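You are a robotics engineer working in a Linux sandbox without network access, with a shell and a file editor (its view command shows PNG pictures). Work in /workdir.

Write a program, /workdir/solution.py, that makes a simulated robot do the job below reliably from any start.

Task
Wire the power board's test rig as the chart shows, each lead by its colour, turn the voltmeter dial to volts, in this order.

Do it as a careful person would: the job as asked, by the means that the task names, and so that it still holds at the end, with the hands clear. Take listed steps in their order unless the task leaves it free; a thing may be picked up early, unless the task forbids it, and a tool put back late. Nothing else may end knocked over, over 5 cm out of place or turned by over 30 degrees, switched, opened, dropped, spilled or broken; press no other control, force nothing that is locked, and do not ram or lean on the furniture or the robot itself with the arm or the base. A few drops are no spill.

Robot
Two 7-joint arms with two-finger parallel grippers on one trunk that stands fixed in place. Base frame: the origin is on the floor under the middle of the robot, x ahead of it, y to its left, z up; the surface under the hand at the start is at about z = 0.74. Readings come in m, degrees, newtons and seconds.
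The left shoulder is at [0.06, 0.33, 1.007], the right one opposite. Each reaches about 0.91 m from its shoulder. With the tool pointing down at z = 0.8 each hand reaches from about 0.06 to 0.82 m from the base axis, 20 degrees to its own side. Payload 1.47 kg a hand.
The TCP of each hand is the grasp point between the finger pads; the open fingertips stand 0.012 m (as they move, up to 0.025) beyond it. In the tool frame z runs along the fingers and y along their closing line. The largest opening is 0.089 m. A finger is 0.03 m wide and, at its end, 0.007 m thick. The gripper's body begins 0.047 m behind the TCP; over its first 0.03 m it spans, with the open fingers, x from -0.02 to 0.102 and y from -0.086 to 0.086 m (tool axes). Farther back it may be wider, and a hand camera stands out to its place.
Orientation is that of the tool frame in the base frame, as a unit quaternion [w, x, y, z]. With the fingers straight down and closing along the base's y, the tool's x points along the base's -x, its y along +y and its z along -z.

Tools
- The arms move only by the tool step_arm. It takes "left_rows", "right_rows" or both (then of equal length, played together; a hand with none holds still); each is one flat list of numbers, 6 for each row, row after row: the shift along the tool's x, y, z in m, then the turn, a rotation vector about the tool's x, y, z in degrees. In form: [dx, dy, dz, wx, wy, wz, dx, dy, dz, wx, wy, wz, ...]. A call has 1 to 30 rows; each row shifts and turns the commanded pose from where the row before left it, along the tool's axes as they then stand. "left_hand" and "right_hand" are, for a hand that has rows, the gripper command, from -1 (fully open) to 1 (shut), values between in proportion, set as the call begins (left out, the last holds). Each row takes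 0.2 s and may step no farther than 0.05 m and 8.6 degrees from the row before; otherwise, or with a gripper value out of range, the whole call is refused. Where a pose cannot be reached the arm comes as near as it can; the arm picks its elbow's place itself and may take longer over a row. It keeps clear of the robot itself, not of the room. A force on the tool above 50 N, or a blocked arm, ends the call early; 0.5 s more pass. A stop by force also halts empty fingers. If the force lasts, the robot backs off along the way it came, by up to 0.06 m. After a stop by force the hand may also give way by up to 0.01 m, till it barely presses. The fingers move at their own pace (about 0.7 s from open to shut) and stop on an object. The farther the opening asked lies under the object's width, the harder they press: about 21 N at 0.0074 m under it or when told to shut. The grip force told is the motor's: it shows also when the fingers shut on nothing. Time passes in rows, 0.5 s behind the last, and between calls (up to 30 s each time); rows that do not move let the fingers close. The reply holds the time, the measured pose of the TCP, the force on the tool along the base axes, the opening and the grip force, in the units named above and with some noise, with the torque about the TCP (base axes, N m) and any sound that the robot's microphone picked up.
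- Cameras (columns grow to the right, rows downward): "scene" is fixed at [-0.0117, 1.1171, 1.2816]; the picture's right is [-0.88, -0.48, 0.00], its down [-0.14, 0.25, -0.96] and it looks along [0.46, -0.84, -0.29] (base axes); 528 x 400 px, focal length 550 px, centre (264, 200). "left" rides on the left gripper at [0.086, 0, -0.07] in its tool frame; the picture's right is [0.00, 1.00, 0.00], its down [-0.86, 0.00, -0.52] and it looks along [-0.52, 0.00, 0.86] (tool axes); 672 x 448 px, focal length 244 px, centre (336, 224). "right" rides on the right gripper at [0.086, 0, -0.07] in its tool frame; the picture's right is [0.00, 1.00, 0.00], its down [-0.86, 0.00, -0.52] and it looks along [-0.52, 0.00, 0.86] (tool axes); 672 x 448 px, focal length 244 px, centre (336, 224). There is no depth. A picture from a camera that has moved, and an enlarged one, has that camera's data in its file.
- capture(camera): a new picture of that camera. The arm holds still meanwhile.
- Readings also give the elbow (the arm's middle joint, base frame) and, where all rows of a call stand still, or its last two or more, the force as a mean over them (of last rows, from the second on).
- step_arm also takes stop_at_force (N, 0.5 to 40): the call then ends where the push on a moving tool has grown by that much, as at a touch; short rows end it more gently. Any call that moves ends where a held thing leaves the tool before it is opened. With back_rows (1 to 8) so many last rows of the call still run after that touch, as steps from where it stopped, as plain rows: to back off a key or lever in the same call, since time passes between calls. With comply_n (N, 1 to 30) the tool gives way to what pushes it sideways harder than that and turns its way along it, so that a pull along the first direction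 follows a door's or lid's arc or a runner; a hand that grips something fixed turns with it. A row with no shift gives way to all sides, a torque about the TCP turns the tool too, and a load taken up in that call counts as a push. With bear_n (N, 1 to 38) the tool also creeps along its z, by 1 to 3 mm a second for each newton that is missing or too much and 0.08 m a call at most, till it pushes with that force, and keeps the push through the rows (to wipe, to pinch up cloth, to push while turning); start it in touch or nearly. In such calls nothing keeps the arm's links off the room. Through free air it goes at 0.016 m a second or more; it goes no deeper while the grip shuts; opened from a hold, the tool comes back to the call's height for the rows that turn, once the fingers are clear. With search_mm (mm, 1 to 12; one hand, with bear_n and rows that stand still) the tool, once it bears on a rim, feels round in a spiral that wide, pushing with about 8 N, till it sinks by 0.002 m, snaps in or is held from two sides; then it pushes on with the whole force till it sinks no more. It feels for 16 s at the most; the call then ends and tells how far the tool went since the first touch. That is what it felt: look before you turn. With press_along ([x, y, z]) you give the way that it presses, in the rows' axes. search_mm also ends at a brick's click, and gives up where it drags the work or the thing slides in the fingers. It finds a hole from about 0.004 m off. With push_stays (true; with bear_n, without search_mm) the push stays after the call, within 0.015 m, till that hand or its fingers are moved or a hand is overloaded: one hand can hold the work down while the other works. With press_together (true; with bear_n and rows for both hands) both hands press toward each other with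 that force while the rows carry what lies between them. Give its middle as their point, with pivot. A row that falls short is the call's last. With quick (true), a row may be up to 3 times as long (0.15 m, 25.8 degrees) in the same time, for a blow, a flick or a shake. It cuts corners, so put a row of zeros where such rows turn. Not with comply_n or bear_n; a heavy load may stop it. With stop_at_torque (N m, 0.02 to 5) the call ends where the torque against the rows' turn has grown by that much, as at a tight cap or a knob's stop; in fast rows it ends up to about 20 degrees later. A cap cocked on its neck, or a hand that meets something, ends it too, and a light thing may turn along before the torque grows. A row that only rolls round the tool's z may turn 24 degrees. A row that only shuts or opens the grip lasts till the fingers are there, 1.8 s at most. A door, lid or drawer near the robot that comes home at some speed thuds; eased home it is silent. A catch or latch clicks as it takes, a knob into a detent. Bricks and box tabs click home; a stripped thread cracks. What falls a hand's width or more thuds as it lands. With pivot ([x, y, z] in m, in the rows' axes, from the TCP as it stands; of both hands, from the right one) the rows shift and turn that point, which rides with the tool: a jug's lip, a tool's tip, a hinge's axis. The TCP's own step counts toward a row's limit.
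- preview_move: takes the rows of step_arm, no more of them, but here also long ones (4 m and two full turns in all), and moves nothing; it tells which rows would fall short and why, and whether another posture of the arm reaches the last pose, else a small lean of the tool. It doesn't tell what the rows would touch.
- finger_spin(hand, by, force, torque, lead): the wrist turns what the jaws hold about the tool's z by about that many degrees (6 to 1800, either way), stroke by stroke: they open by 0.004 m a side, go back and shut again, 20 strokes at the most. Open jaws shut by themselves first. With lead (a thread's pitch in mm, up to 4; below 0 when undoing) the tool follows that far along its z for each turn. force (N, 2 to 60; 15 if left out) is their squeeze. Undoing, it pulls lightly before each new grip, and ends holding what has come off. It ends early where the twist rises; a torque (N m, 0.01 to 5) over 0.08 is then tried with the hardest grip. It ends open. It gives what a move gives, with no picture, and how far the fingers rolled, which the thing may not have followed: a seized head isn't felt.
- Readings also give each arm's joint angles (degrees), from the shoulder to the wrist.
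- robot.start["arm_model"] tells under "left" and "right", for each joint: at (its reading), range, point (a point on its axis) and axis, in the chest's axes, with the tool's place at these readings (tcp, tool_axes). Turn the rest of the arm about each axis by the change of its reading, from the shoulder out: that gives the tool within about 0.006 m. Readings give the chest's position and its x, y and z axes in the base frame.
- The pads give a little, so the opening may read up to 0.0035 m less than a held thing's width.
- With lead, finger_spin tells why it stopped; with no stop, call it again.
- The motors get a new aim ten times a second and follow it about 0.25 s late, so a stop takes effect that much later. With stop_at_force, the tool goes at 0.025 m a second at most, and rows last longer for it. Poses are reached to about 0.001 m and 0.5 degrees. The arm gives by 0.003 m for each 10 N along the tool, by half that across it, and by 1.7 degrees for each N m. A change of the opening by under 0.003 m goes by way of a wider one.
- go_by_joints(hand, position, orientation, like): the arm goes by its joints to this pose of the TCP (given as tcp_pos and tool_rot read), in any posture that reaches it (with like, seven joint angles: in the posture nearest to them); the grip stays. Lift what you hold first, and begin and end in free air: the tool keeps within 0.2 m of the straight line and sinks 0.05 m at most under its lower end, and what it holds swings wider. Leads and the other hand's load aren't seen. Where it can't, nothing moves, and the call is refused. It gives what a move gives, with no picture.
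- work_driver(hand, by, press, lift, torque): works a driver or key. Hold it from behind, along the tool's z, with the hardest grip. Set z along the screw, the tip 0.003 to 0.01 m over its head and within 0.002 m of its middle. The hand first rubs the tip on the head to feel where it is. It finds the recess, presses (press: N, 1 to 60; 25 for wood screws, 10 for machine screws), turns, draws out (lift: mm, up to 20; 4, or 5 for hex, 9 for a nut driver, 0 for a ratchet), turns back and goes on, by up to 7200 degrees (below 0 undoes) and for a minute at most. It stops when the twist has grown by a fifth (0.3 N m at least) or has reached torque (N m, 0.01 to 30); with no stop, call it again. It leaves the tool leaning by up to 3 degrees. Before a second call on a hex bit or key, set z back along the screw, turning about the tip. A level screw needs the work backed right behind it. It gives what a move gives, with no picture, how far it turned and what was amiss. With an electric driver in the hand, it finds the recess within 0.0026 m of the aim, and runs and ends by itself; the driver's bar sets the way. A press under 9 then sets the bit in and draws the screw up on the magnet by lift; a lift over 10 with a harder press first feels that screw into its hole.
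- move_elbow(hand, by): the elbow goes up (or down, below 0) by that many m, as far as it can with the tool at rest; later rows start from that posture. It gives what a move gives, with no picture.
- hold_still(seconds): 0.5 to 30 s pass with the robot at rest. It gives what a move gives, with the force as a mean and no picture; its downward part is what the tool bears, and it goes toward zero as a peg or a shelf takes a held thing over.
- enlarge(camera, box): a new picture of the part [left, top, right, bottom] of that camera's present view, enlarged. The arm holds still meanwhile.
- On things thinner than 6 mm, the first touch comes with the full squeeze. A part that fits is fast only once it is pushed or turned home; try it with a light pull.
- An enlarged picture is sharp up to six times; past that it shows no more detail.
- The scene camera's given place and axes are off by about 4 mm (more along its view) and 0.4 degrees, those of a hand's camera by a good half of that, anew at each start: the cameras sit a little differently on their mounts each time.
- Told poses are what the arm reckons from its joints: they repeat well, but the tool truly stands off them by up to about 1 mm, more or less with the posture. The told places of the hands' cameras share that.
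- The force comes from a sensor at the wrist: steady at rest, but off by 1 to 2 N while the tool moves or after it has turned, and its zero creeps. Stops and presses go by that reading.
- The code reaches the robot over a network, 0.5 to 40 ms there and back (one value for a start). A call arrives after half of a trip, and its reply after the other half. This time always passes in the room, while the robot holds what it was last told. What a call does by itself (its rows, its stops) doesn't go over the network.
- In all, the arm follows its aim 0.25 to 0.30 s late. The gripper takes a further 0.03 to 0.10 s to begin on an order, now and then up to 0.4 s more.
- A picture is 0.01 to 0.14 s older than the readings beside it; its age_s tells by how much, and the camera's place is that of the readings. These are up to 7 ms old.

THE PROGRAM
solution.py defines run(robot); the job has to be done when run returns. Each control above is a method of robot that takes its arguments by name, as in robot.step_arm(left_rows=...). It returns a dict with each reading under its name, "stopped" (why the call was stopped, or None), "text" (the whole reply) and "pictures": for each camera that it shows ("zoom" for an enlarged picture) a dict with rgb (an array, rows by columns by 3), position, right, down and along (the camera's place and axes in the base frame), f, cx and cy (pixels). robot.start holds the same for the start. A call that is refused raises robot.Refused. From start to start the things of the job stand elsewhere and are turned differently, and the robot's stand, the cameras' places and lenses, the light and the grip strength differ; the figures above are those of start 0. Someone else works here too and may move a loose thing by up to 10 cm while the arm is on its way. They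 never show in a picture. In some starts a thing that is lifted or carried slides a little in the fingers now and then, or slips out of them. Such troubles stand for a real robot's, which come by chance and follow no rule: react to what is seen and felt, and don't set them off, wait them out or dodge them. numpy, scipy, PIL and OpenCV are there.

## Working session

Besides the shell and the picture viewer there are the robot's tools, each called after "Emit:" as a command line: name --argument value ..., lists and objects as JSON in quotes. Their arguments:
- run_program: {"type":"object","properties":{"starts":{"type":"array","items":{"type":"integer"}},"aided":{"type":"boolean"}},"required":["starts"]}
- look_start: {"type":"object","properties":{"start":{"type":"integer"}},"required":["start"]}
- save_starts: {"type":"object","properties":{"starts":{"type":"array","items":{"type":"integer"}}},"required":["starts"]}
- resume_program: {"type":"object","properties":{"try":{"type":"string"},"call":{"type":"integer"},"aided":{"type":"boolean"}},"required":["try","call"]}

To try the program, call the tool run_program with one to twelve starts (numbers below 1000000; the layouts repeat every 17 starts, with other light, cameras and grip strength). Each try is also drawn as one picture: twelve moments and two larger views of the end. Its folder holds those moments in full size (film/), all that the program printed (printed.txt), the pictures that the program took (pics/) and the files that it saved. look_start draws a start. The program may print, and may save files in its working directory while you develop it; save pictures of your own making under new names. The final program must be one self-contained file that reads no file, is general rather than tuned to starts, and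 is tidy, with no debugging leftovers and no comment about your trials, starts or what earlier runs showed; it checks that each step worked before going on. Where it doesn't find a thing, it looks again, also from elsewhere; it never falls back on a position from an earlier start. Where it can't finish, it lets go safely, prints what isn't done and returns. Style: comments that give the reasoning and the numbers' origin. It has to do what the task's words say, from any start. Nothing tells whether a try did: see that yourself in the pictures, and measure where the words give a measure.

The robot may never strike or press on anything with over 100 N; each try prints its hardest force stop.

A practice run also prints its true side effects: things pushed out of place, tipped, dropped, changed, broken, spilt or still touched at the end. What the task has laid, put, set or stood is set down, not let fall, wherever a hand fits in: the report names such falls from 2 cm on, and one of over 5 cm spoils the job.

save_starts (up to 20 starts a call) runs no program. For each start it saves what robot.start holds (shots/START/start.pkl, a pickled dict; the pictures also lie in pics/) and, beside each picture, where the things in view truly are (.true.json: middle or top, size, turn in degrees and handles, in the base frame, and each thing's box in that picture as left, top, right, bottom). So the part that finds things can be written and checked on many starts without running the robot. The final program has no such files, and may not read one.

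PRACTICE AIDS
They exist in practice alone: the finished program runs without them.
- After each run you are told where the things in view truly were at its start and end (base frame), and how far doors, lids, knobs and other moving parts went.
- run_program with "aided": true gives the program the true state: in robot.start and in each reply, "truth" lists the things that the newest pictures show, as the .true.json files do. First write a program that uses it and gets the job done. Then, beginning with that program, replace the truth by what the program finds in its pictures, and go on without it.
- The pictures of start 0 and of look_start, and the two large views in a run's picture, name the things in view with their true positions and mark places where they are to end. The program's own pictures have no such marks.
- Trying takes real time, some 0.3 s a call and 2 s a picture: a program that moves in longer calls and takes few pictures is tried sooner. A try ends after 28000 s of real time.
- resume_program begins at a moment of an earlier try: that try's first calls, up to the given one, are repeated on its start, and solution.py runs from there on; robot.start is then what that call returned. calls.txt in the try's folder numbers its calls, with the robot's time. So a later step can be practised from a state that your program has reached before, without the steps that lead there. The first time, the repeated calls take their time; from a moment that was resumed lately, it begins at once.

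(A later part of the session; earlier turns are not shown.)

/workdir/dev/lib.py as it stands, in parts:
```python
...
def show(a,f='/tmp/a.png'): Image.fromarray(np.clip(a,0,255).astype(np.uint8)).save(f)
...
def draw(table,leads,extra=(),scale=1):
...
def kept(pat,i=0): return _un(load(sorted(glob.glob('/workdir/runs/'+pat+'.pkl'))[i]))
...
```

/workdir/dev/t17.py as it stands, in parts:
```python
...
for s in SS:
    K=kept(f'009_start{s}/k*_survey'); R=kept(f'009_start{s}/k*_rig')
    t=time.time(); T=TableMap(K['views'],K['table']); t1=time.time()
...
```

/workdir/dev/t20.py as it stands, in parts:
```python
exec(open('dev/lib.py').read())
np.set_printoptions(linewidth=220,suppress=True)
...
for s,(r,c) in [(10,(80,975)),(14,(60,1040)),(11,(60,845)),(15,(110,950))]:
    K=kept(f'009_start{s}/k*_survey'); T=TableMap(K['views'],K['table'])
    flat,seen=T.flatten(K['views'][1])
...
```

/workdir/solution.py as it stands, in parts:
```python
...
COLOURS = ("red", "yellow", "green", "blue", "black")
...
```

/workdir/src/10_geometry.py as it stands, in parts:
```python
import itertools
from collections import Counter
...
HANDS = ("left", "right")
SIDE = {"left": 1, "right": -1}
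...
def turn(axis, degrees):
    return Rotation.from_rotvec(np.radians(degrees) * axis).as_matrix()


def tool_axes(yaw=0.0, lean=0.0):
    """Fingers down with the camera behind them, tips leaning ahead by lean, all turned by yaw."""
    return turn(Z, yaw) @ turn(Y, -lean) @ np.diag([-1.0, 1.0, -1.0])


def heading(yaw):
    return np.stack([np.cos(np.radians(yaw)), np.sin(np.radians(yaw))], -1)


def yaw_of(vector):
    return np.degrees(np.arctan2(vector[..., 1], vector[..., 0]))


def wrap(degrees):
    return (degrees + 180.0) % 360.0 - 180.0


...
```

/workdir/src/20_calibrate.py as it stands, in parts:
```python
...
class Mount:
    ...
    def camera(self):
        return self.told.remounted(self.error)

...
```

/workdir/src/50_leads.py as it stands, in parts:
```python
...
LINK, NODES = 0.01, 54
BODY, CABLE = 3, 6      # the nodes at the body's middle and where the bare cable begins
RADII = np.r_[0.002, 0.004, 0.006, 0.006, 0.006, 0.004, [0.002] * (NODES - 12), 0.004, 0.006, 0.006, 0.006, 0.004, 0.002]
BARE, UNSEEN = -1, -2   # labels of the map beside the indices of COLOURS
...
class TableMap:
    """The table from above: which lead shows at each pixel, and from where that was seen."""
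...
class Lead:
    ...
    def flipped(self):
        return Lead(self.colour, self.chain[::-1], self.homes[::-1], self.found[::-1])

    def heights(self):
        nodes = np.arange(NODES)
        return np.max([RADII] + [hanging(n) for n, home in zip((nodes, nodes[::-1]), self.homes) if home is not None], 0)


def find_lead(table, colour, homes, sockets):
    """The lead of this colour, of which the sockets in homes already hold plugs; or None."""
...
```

```bash
cd /workdir && cat > src/55_grips.py <<'EOF'


# ---------------------------------------------------------------- where a hand can grip

PINCH = 0.019            # from the TCP to a lying plug's axis, with the fingertips on the table
FINGER_HALF_WIDTH, FINGER_THICKNESS = 0.015, 0.0087      # the latter with its pad
LEAN = 6.0               # for plugging in: it keeps the gripper's body off the lamp's bulb
REACH = 0.70             # from the shoulder to the wrist, seen from above, with the fingers down
PLUG_NODES = (BODY + 0.7, BODY + 0.3, BODY + 1.2)    # fingers here don't stand out before the body
# Corners of the hand (ahead of, beside and over the pinch): fingers, knuckles, body, block, camera.
HAND_OUTLINE = np.array([[0.015, 0.025, 0], [-0.015, 0.025, 0], [0.015, 0.063, 0.06], [-0.015, 0.063, 0.06],
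                         [0.038, 0.056, 0.066], [-0.038, 0.056, 0.066], [0.06, 0.04, 0.104], [-0.11, 0.035, 0.075]])


def hand_pose(place, height, yaw, lean):
    """The TCP's pose that puts the pinch at this place and height."""
    axes = tool_axes(yaw, lean)
    return np.r_[place, height] - PINCH * axes[:, 2], axes


def farthest(yaw, lean):
    """The x up to which the pinch may go. The boxes are up to 0.1 m high; the bulb stands 0.025 m back."""
    ahead, beside, over = HAND_OUTLINE.T
    facing = heading(np.asarray(yaw)[..., None])
    out = (ahead - over * np.sin(np.radians(lean))) * facing[..., 0] + beside * np.abs(facing[..., 1])
    return (np.where(over < 0.1, -0.004, 0.018) - out).min(-1)


def wound(hand, yaw):
    """The yaw as the wrist winds to it: outward it goes more than half a turn, inward little."""
    return SIDE[hand] * ((SIDE[hand] * yaw + 120) % 360 - 120)


def at_nodes(values, nodes):
    """Values along a chain (last but one axis), also between its nodes."""
    whole = np.clip(np.floor(nodes).astype(int), 0, NODES - 2)
    part = np.asarray(nodes - whole)[..., None]
    return values[..., whole, :] * (1 - part) + values[..., whole + 1, :] * part


def facing_at(chains, node):
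    """Place of a node, and the yaw from there toward the chain's first pin."""
    return at_nodes(chains, node), yaw_of(at_nodes(chains, node - 1.2) - at_nodes(chains, node + 0.8))


FINE = np.arange(0, NODES - 0.9, 0.5)


def outline(lead, chains=None):
    """A lead as (x, y, radius) every 5 mm; where it hangs, its place is less sure and the fingers are thicker."""
    radii = RADII + 0.003 * (lead.heights() > 0.01)
    chains = lead.chain if chains is None else chains
    return at_nodes(np.concatenate([chains, 0 * chains[..., :1] + radii[:, None]], -1), FINE)


def gaps(place, yaw, opening, things):
    """How far each (x, y, radius) stays from the fingers and the space between them."""
    to, facing = things[..., :2] - place[..., None, :], heading(yaw)[..., None, :]
    along = np.abs((to * facing).sum(-1)) - FINGER_HALF_WIDTH
    across = np.abs((to * facing[..., ::-1] * [-1, 1]).sum(-1)) - opening / 2 - FINGER_THICKNESS
    inside = np.minimum(np.maximum(along, across), 0)
    return np.hypot(np.maximum(along, 0), np.maximum(across, 0)) + inside - things[..., 2]


def doubt(margin, spread):
    """The chance that a margin, known to about this spread, is in truth used up."""
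    return 0.5 - 0.5 * np.tanh(margin / spread)


@dataclass
class Grip:
    lead: Lead
    node: float
    hand: str
    place: np.ndarray
    yaw: float
    lean: float
    opening: float
    risk: float

    @property
    def thickness(self):
        return 2 * np.interp(self.node, np.arange(NODES), RADII)

    def way_to(self, place, yaw, count=8):
        """(x, y, yaw) along a straight way that gives way to the boxes where the hand turns near them."""
        way = np.linspace([*self.place, self.yaw], [*place, yaw], count + 1)[1:]
        way[:, 0] = np.minimum(way[:, 0], farthest(way[:, 2], self.lean))
        return way

    def before(self, socket, gap):
        """The pinch's place with the pin's tip this far before the socket."""
        return socket[:2] - [self.node * LINK + gap, 0]

    def way_to_socket(self, socket):
        """Back and along at x = -0.1, where the wired cables are well down, then up to the socket."""
        back = np.array([min(self.place[0], -0.1), self.place[1], self.yaw])
        along = dataclasses.replace(self, place=back[:2]).way_to([-0.1, socket[1]], 0.0)
        return np.vstack([back, along, [*self.before(socket, 0.02), 0.0]])


# ---------------------------------------------------------------- how a lead follows the hand

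STIFFNESS = 0.03 ** 3 / LINK ** 2     # a cable bends against its own friction over about 0.03 m
FRICTION = np.where(RADII > 0.005, 8.0, 1.0)      # a plug's body is the heavier part


def drag(grip, ways, lift):
    """The lead's chain after the hand has gone each of these ways: a rod sliding with dry friction.

    Its unknowns are the links' angles, so it can't stretch. In each step it moves so that friction's
    work and the bending energy are least together; reweighted least squares find that."""
    lead, node, nodes = grip.lead, int(round(grip.node)), np.arange(NODES)
    links = np.diff(lead.chain, axis=0)
    lengths, first = np.linalg.norm(links, axis=1)[:, None], np.unwrap(np.radians(yaw_of(links)))
    spans = (nodes[:-1] < nodes[:, None]) * 1.0 - (nodes[:-1] < node)     # which links lead to which node
    joints = np.diff(np.eye(NODES - 1), axis=0)
    bending = joints.T @ (joints * np.where(RADII[1:-1, None] > 0.003, 300, 1) * STIFFNESS)
    held = 1e3 * np.isin(nodes[:-1], (node - 1, node))
    in_air = (np.abs(nodes - node) * LINK < 0.45 * np.sqrt(lift)) | (lead.heights() > 0.007)
    friction = np.where(in_air, 0.03, FRICTION)
    wired = (nodes < CABLE) & (lead.homes[0] is not None) | (nodes[::-1] < CABLE) & (lead.homes[1] is not None)
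    ways = np.concatenate([np.tile([*grip.place, grip.yaw], (len(ways), 1, 1)), ways], 1)
    ways = np.stack([ways[:, :-1] + share * np.diff(ways, axis=1) for share in (0.5, 1.0)], 2).reshape(len(ways), -1, 3)
    angles, chains = np.tile(first, (len(ways), 1)), np.tile(lead.chain, (len(ways), 1, 1))
    slips = np.full(chains.shape[:2], 0.005)
    for stage in np.swapaxes(ways, 0, 1):
        anchor = (stage[:, :2] + lead.chain[node] - grip.place)[:, None]
        aim, before = first + np.radians(stage[:, 2:] - grip.yaw), np.where(wired[:, None], lead.chain, chains)
        for sweep in range(6):
            steps = heading(np.degrees(angles)) * lengths
            chains, sideways = anchor + spans @ steps, steps[..., ::-1] * [-1, 1]
            if sweep:
                slips = np.linalg.norm(chains - before, axis=2)
            if sweep < 5:
                weights = np.where(wired, 2e5, friction / np.maximum(slips, 0.0005))
                pulls = spans.T * weights[:, None]
                slope = (pulls @ (chains - before) * sideways).sum(2) + angles @ bending + held * (angles - aim)
                curvature = pulls @ spans * (sideways @ np.swapaxes(sideways, 1, 2)) + bending + np.diag(held)
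                change = np.linalg.solve(curvature, slope[..., None])[..., 0]
                angles = angles - change / np.maximum(np.abs(change).max(1, keepdims=True) / 0.6, 1)
    return chains
EOF
cat > src/60_plan.py <<'EOF'


# ---------------------------------------------------------------- what to do next

CARRY_LIFT, SHIFT_LIFT = 0.046, 0.022    # over the hanging cables; over a lying plug
SNUG = 0.017                             # the least opening that goes down round a plug


class Bench:
    """The leads as last seen, and what the hands can do with them."""

    def __init__(self, table, leads, sockets, wiring, shoulders, failures):
        self.table, self.leads, self.sockets, self.wiring = table, leads, sockets, wiring
        self.shoulders, self.failures = shoulders, failures

    def leeway(self, hand, place, yaw, lean):
        """The margin (m; a degree counts 2 mm) to the end of the arm's reach and of its wrist's turn."""
        to = place - self.shoulders[hand]
        wrist = to - 0.28 * np.sin(np.radians(lean)) * heading(yaw)
        outward = SIDE[hand] * wound(hand, yaw)
        return np.min([REACH - np.linalg.norm(wrist, axis=-1), np.linalg.norm(wrist, axis=-1) - 0.17,
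                       0.002 * (outward - SIDE[hand] * yaw_of(to) + 25), 0.002 * (200 - outward)], 0)

    def hands_for(self, *sockets):
        """The hands that reach any of these sockets; failing that, the one that comes nearest."""
        margins = {hand: max(self.leeway(hand, self.sockets[s, :2] - [0.02, 0], 0.0, LEAN) for s in sockets)
                   for hand in HANDS}
        return [hand for hand in HANDS if margins[hand] >= min(0.0, max(margins.values()))]

    def loose_ends(self, lead):
        """The lead turned so that each loose plug comes first, with the sockets that it may go to."""
        return [(turned, [socket for socket in self.wiring[lead.colour] if socket not in lead.homes])
                for turned in (lead, lead.flipped()) if turned.homes[0] is None]

    def others(self, lead):
        return [each for each in self.leads if each.colour != lead.colour]

    def grips(self, lead, nodes, hands, lean):
        """The best grip at each of these nodes for each hand, best first. With a lean it faces the pin."""
        grips = []
        for node in nodes:
            things = np.vstack([outline(lead)[np.abs(FINE - node) > 6]] + [outline(each) for each in self.others(lead)])
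            place, along = facing_at(lead.chain, node)
            skews = np.tile([0, -10, 10] if lean else [0, -10, 10, -20, 20], 1 if lean else 2)
            yaws = along + skews + 180 * (np.arange(len(skews)) >= 5)
            own = outline(lead)[np.abs(FINE - node) <= 1.5]
            openings = 2 * (np.abs((own[:, :2] - place) @ heading(yaws + 90).T) + own[:, 2:]).max(0) + 0.005
            room = gaps(place, yaws, openings[:, None], things).min(1)
            risks = doubt(room, 0.002) + 0.006 * np.abs(skews) + (place[0] > farthest(yaws, lean))
            risks += (not self.table.inside(place, 0.005)) + sum(
                weight for colour, where, weight in self.failures
                if colour == lead.colour and np.linalg.norm(where - place) < 0.02)
            for hand in hands:
                total = risks + doubt(self.leeway(hand, place, yaws, lean) + 0.004, 0.002)
                total += 0.0003 * np.abs(wound(hand, yaws)) + 0.05 * np.linalg.norm(place - self.shoulders[hand])
                best = total.argmin()
                grips.append(Grip(lead, node, hand, place, wound(hand, yaws[best]), lean,
                                  openings[best] + np.clip(room[best], 0, 0.007), total[best]))
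        return sorted(grips, key=lambda grip: grip.risk)

    def out_of_reach(self, chains, sockets, spread):
        """For the first plug of these chains: the chance that no hand can take it to a socket, and by how much."""
        place, yaw = facing_at(chains, PLUG_NODES[0])
        margin = np.max([np.minimum(self.leeway(hand, place, yaw + skew, LEAN), farthest(yaw + skew, LEAN) - place[..., 0] + 0.005)
                         for hand in self.hands_for(*sockets) for skew in (0, 10 * SIDE[hand])], 0)
        return doubt(margin, spread), np.maximum(-margin, 0)

    @staticmethod
    def covered(chains, things, spread):
        """For the first plug of these chains: the chance that these things are in the fingers' way."""
        return doubt(gaps(*facing_at(chains, PLUG_NODES[0]), SNUG, things).min(-1), spread)

    def futures(self, lead):
        """All that may become of a lead as it is wired, and the steps (from, to, turned lead, socket) to that."""
        states, steps = [lead], []
        for number, state in enumerate(states):
            for turned, sockets in self.loose_ends(state):
                place, yaw = facing_at(turned.chain, PLUG_NODES[0])
                grip = Grip(turned, PLUG_NODES[0], "", place, yaw, LEAN, SNUG, 0.0)
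                ways = [np.vstack([grip.way_to_socket(self.sockets[s]), [*grip.before(self.sockets[s], -0.015), 0]])
                        for s in sockets]
                for socket, chain in zip(sockets, drag(grip, np.array(ways), CARRY_LIFT)):
                    steps.append((number, len(states), turned, socket))
                    states.append(Lead(lead.colour, chain, (socket, turned.homes[1]), (True, turned.found[1])))
        return states, steps

    def next_plug(self):
        """(grip, socket) to go on with; the grip may be too risky to use as things lie.

        A wired cable covers plugs that are still loose, so the order matters. Dynamic programming
        over the states of all leads finds the order with the fewest plugs to be freed first."""
        futures = [self.futures(lead) for lead in self.leads]
        shape = [len(states) for states, _ in futures]
        axes = np.ix_(*map(range, shape))
        value = np.where(sum(np.array([None in state.homes for state in states])[axis]
                             for (states, _), axis in zip(futures, axes)) > 0, np.inf, 0.0)
        costs = []
        for mine, (states, steps) in enumerate(futures):
            for start, end, turned, socket in steps:
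                moved = min(np.linalg.norm(states[0].chain[[BODY, -1 - BODY]] - turned.chain[BODY], axis=1))
                spread = 0.002 + min(0.015, 0.3 * moved) + 0.003 * (start > 0)
                free = 1 - self.covered(turned.chain, outline(turned)[FINE > 10], spread)
                for theirs, (their_states, _) in enumerate(futures):
                    if theirs != mine:
                        free = free * np.array([1 - self.covered(turned.chain, outline(state), spread + 0.01 * (n > 0))
                                                for n, state in enumerate(their_states)])[axes[theirs]]
                far = 0.4 * np.linalg.norm(turned.chain[0] - self.sockets[socket, :2])
                cost = 1 - free * (1 - 0.6 * self.out_of_reach(turned.chain, [socket], spread)[0]) + far
                costs.append((mine, start, end, cost, far, turned, socket))
        for _ in range(2 * len(self.leads)):
            for mine, start, end, cost, *_ in costs:
                here, there = ((slice(None),) * mine + (slice(n, n + 1),) for n in (start, end))
                value[here] = np.minimum(value[here], cost + 0.97 * value[there])
        choices = []
        for mine, start, end, cost, far, turned, socket in costs:
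            if start == 0:
                grip = self.grips(turned, PLUG_NODES, self.hands_for(socket), LEAN)[0]
                grip.risk += not turned.found[0]
                now = max(np.ravel(cost)[0] - far, 0.7) if grip.risk > 0.5 else grip.risk
                choices.append((now + far + 0.97 * value[tuple(end * (np.arange(len(shape)) == mine))], grip, socket))
        note("  plan", [(g.lead.colour, s, round(g.risk, 2), round(float(v), 2)) for v, g, s in sorted(choices, key=lambda c: c[0])[:4]])  #DBG
        return min(choices, key=lambda choice: choice[0])[1:]

    def hindrance(self, mover, chains, wanted, socket):
        """How much the loose plugs are hindered if mover lies as these chains; the wanted plug counts most."""
        cost = 0.02 * (~self.table.inside(chains, 0.0) & (mover.heights() < 0.007)).sum(-1)
        for lead in [mover] + self.others(mover):
            for turned, sockets in self.loose_ends(lead):
                chief = lead.colour == wanted.colour and np.allclose(turned.chain[0], wanted.chain[0])
                if lead is mover:
                    own = chains if turned is lead else chains[:, ::-1]
                    things = [outline(turned, own)[:, FINE > 10]] + [outline(each) for each in self.others(mover)]
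                    chance, short = self.out_of_reach(own, [socket] if chief else sockets, 0.015)
                    mine = 0.7 * chance + 3 * short + sum(self.covered(own, each, 0.012) for each in things)
                    mine += 1.5 * ~self.table.inside(own[:, BODY], 0.03)
                else:
                    mine = self.covered(turned.chain, outline(mover, chains), 0.012)
                cost = cost + mine * (1.0 if chief else 0.3)
        return cost

    def shift_grips(self, mover, middle):
        """A few safe grips along a lead, as near to this node as may be."""
        nodes = [n for n in (PLUG_NODES[0], *range(CABLE + 1, NODES - CABLE - 1), NODES - 1 - PLUG_NODES[0])
                 if mover.heights()[int(n)] < 0.007 and abs(n - middle) < 26
                 and (mover.found[0] or n > 9) and (mover.found[1] or n < NODES - 10)]
        chosen = []
        for grip in sorted(self.grips(mover, nodes, HANDS, 0.0), key=lambda g: g.risk + 0.015 * abs(g.node - middle)):
            if grip.risk < 0.5 and all(abs(grip.node - g.node) > 5 or grip.hand != g.hand for g in chosen):
                chosen.append(grip)
        return chosen[:4]

    def shift_ways(self, grip, chance):
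        """Random ways for this grip that the hand can go, and the wired end of its lead allows."""
        places = grip.place + heading(chance.uniform(0, 360, 600)) * 0.03 * 14 ** chance.uniform(size=(600, 1))
        yaws = grip.yaw + chance.normal(0, 35, 600)
        if grip.node < 12 and grip.lead.homes[0] is None:      # half of them turn its plug toward the sockets
            yaws[::2] -= wrap(facing_at(grip.lead.chain, BODY)[1])
        fit = (self.leeway(grip.hand, places, yaws, 0.0) > 0.005) & np.isclose(yaws, wound(grip.hand, yaws))
        fit &= self.table.inside(places, 0.04) & (places[:, 0] < np.minimum(farthest(yaws, 0.0), -0.06))
        for home, links in zip(grip.lead.homes, (grip.node, NODES - 1 - grip.node)):
            if home is not None:
                fit &= np.linalg.norm(places - self.sockets[home, :2] + [0.06, 0], axis=1) < 0.85 * (links - 7) * LINK
        return np.array([grip.way_to(place, yaw, 5) for place, yaw in zip(places[fit][:70], yaws[fit])])

    def next_shift(self, wanted, socket, chance):
        """(grip, way) that best frees this plug for its socket, by moving its lead or one in its way; or None."""
        options = []
        for mover in [wanted] + self.others(wanted):
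            room = gaps(*facing_at(wanted.chain, PLUG_NODES[0]), SNUG, outline(mover))
            if mover is not wanted and room.min() > 0.004:
                continue
            now = self.hindrance(mover, mover.chain[None], wanted, socket)
            for grip in self.shift_grips(mover, 0 if mover is wanted else FINE[room.argmin()]):
                ways = self.shift_ways(grip, chance)
                if not len(ways):
                    continue
                chains = drag(grip, ways, SHIFT_LIFT)
                costs = self.hindrance(mover, chains, wanted, socket) - now + grip.risk + 0.004 * grip.node * (mover is wanted)
                costs += 0.5 * np.linalg.norm(ways[:, -1, :2] - grip.place, axis=1) + 0.0005 * np.abs(ways[:, -1, 2] - grip.yaw)
                # A cable that lies across the lead between hand and plug would be pushed along, not passed.
                for each in self.others(mover) if mover is wanted else ():
                    near = cKDTree(outline(each)[:, :2]).query
                    if near(mover.chain[:int(grip.node)])[0].min() < 0.008:
                        costs += 0.6 * (near(np.linspace(grip.place, ways[:, -1, :2], 30))[0].min(0) < 0.01)
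                options.append((costs.min(), grip, ways[costs.argmin()], chains[costs.argmin()]))
        note("  shifts", [(g.lead.colour, g.node, g.hand[0], round(g.risk, 2), round(float(v), 2)) for v, g, *_ in sorted(options, key=lambda c: c[0])[:5]])  #DBG
        self.foreseen = min(options, key=lambda option: option[0])[3] if options else None  #DBG
        return min(options, key=lambda option: option[0])[1:3] if options else None
EOF
sed -i 's/^import itertools$/import dataclasses\nimport itertools/' src/10_geometry.py
cat > dev/t21.py <<'EOF'
# plays the planner against its own model
exec(open('dev/lib.py').read())
WIRING={'red':(2,0),'yellow':(1,5),'green':(8,10),'blue':(3,6),'black':(9,11)}
def note(*a): pass
ims=[]
for s in map(int,sys.argv[1:]):
    K=kept(f'009_start{s}/k*_survey'); R=kept(f'009_start{s}/k*_rig')
    T=TableMap(K['views'],K['table']); leads=[find_lead(T,c,(),R['sockets']) for c in COLOURS]
    sh={h:((np.array([0.06,0.33*SIDE[h],1])-R['origin'])@R['axes'])[:2] for h in HANDS}
    rng=np.random.default_rng(0); log=[]; T.labels[:]=np.where(T.labels==UNSEEN,UNSEEN,BARE); tm=[]
    for op in range(25):
        ims.append(cv2.resize(draw(T,leads)[:360,150:1200],None,fx=.33,fy=.33,interpolation=cv2.INTER_AREA))
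        if all(None not in l.homes for l in leads): break
        B=Bench(T,leads,R['sockets'],WIRING,sh,[]); t=time.time()
        g,so=B.next_plug()
        if g.risk<0.5:
            way=np.vstack([g.way_to_socket(R['sockets'][so]),[*g.before(R['sockets'][so],-0.015),0]])
            new=Lead(g.lead.colour,drag(g,way[None],CARRY_LIFT)[0],(so,g.lead.homes[1]),(True,True)); log.append(f'{g.lead.colour[:3]}{so}{g.hand[0]}')
        else:
            r=B.next_shift(g.lead,so,rng)
            if r is None: log.append('STUCK'); break
            g2,way=r; new=dataclasses.replace(g2.lead,chain=drag(g2,way[None],SHIFT_LIFT)[0]); log.append(f'[{g.lead.colour[:3]}{so}:{g2.lead.colour[:3]}@{g2.node}{g2.hand[0]}]')
        tm.append(time.time()-t)
        leads=[new if l.colour==new.colour else l for l in leads]
    print(s,round(R['origin'][0],2),' '.join(log),np.round(max(tm),1))
while len(ims)%4: ims.append(ims[0]*0)
show(np.vstack([np.hstack(ims[i:i+4]) for i in range(0,min(len(ims),28),4)]))
EOF
export OMP_NUM_THREADS=1; python dev/t21.py 1 16 3 4 7 8 9 10 11 14 15
```

```text
1 0.64 bla11r yel5l red0l yel1l red2l blu3l blu6r gre10r gre8r bla9r 0.8
16 0.64 yel1l red0l red2l blu3l bla9r bla11r gre8l gre10r [blu6:blu@16r] blu6r [yel5:yel@7l] yel5l 0.8
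3 0.69 blu6l yel5l red0l yel1l red2l blu3l bla11r gre10r gre8r bla9r 0.6
4 0.54 yel1l red2l yel5l red0l blu3r gre10r gre8r blu6l bla11r bla9r 0.6
7 0.64 red0l red2l bla11r gre10r gre8r blu3l blu6r yel5l yel1l bla9r 0.8
8 0.59 yel5l yel1l bla11r red0l red2l blu3r gre10r [blu6:blu@18l] blu6r gre8r bla9r 0.9
9 0.69 blu3l yel1l red0l blu6r bla9r bla11r gre10r yel5l red2l [gre8:gre@8r] gre8r 0.8
10 0.69 yel5l yel1l red0l red2l bla11r blu3l gre10r blu6l [bla9:bla@8r] bla9r gre8l 0.7
11 0.65 gre8r red0l yel5l red2l yel1l blu3r bla9r bla11r gre10r blu6r 0.8
14 0.64 yel5l blu6r red0l yel1l red2l blu3l gre10r gre8r bla11r bla9r 0.8
15 0.59 blu6r yel5l yel1l red0l blu3r gre10r bla9r gre8r bla11r [red2:red@7r] red2l 0.8
```

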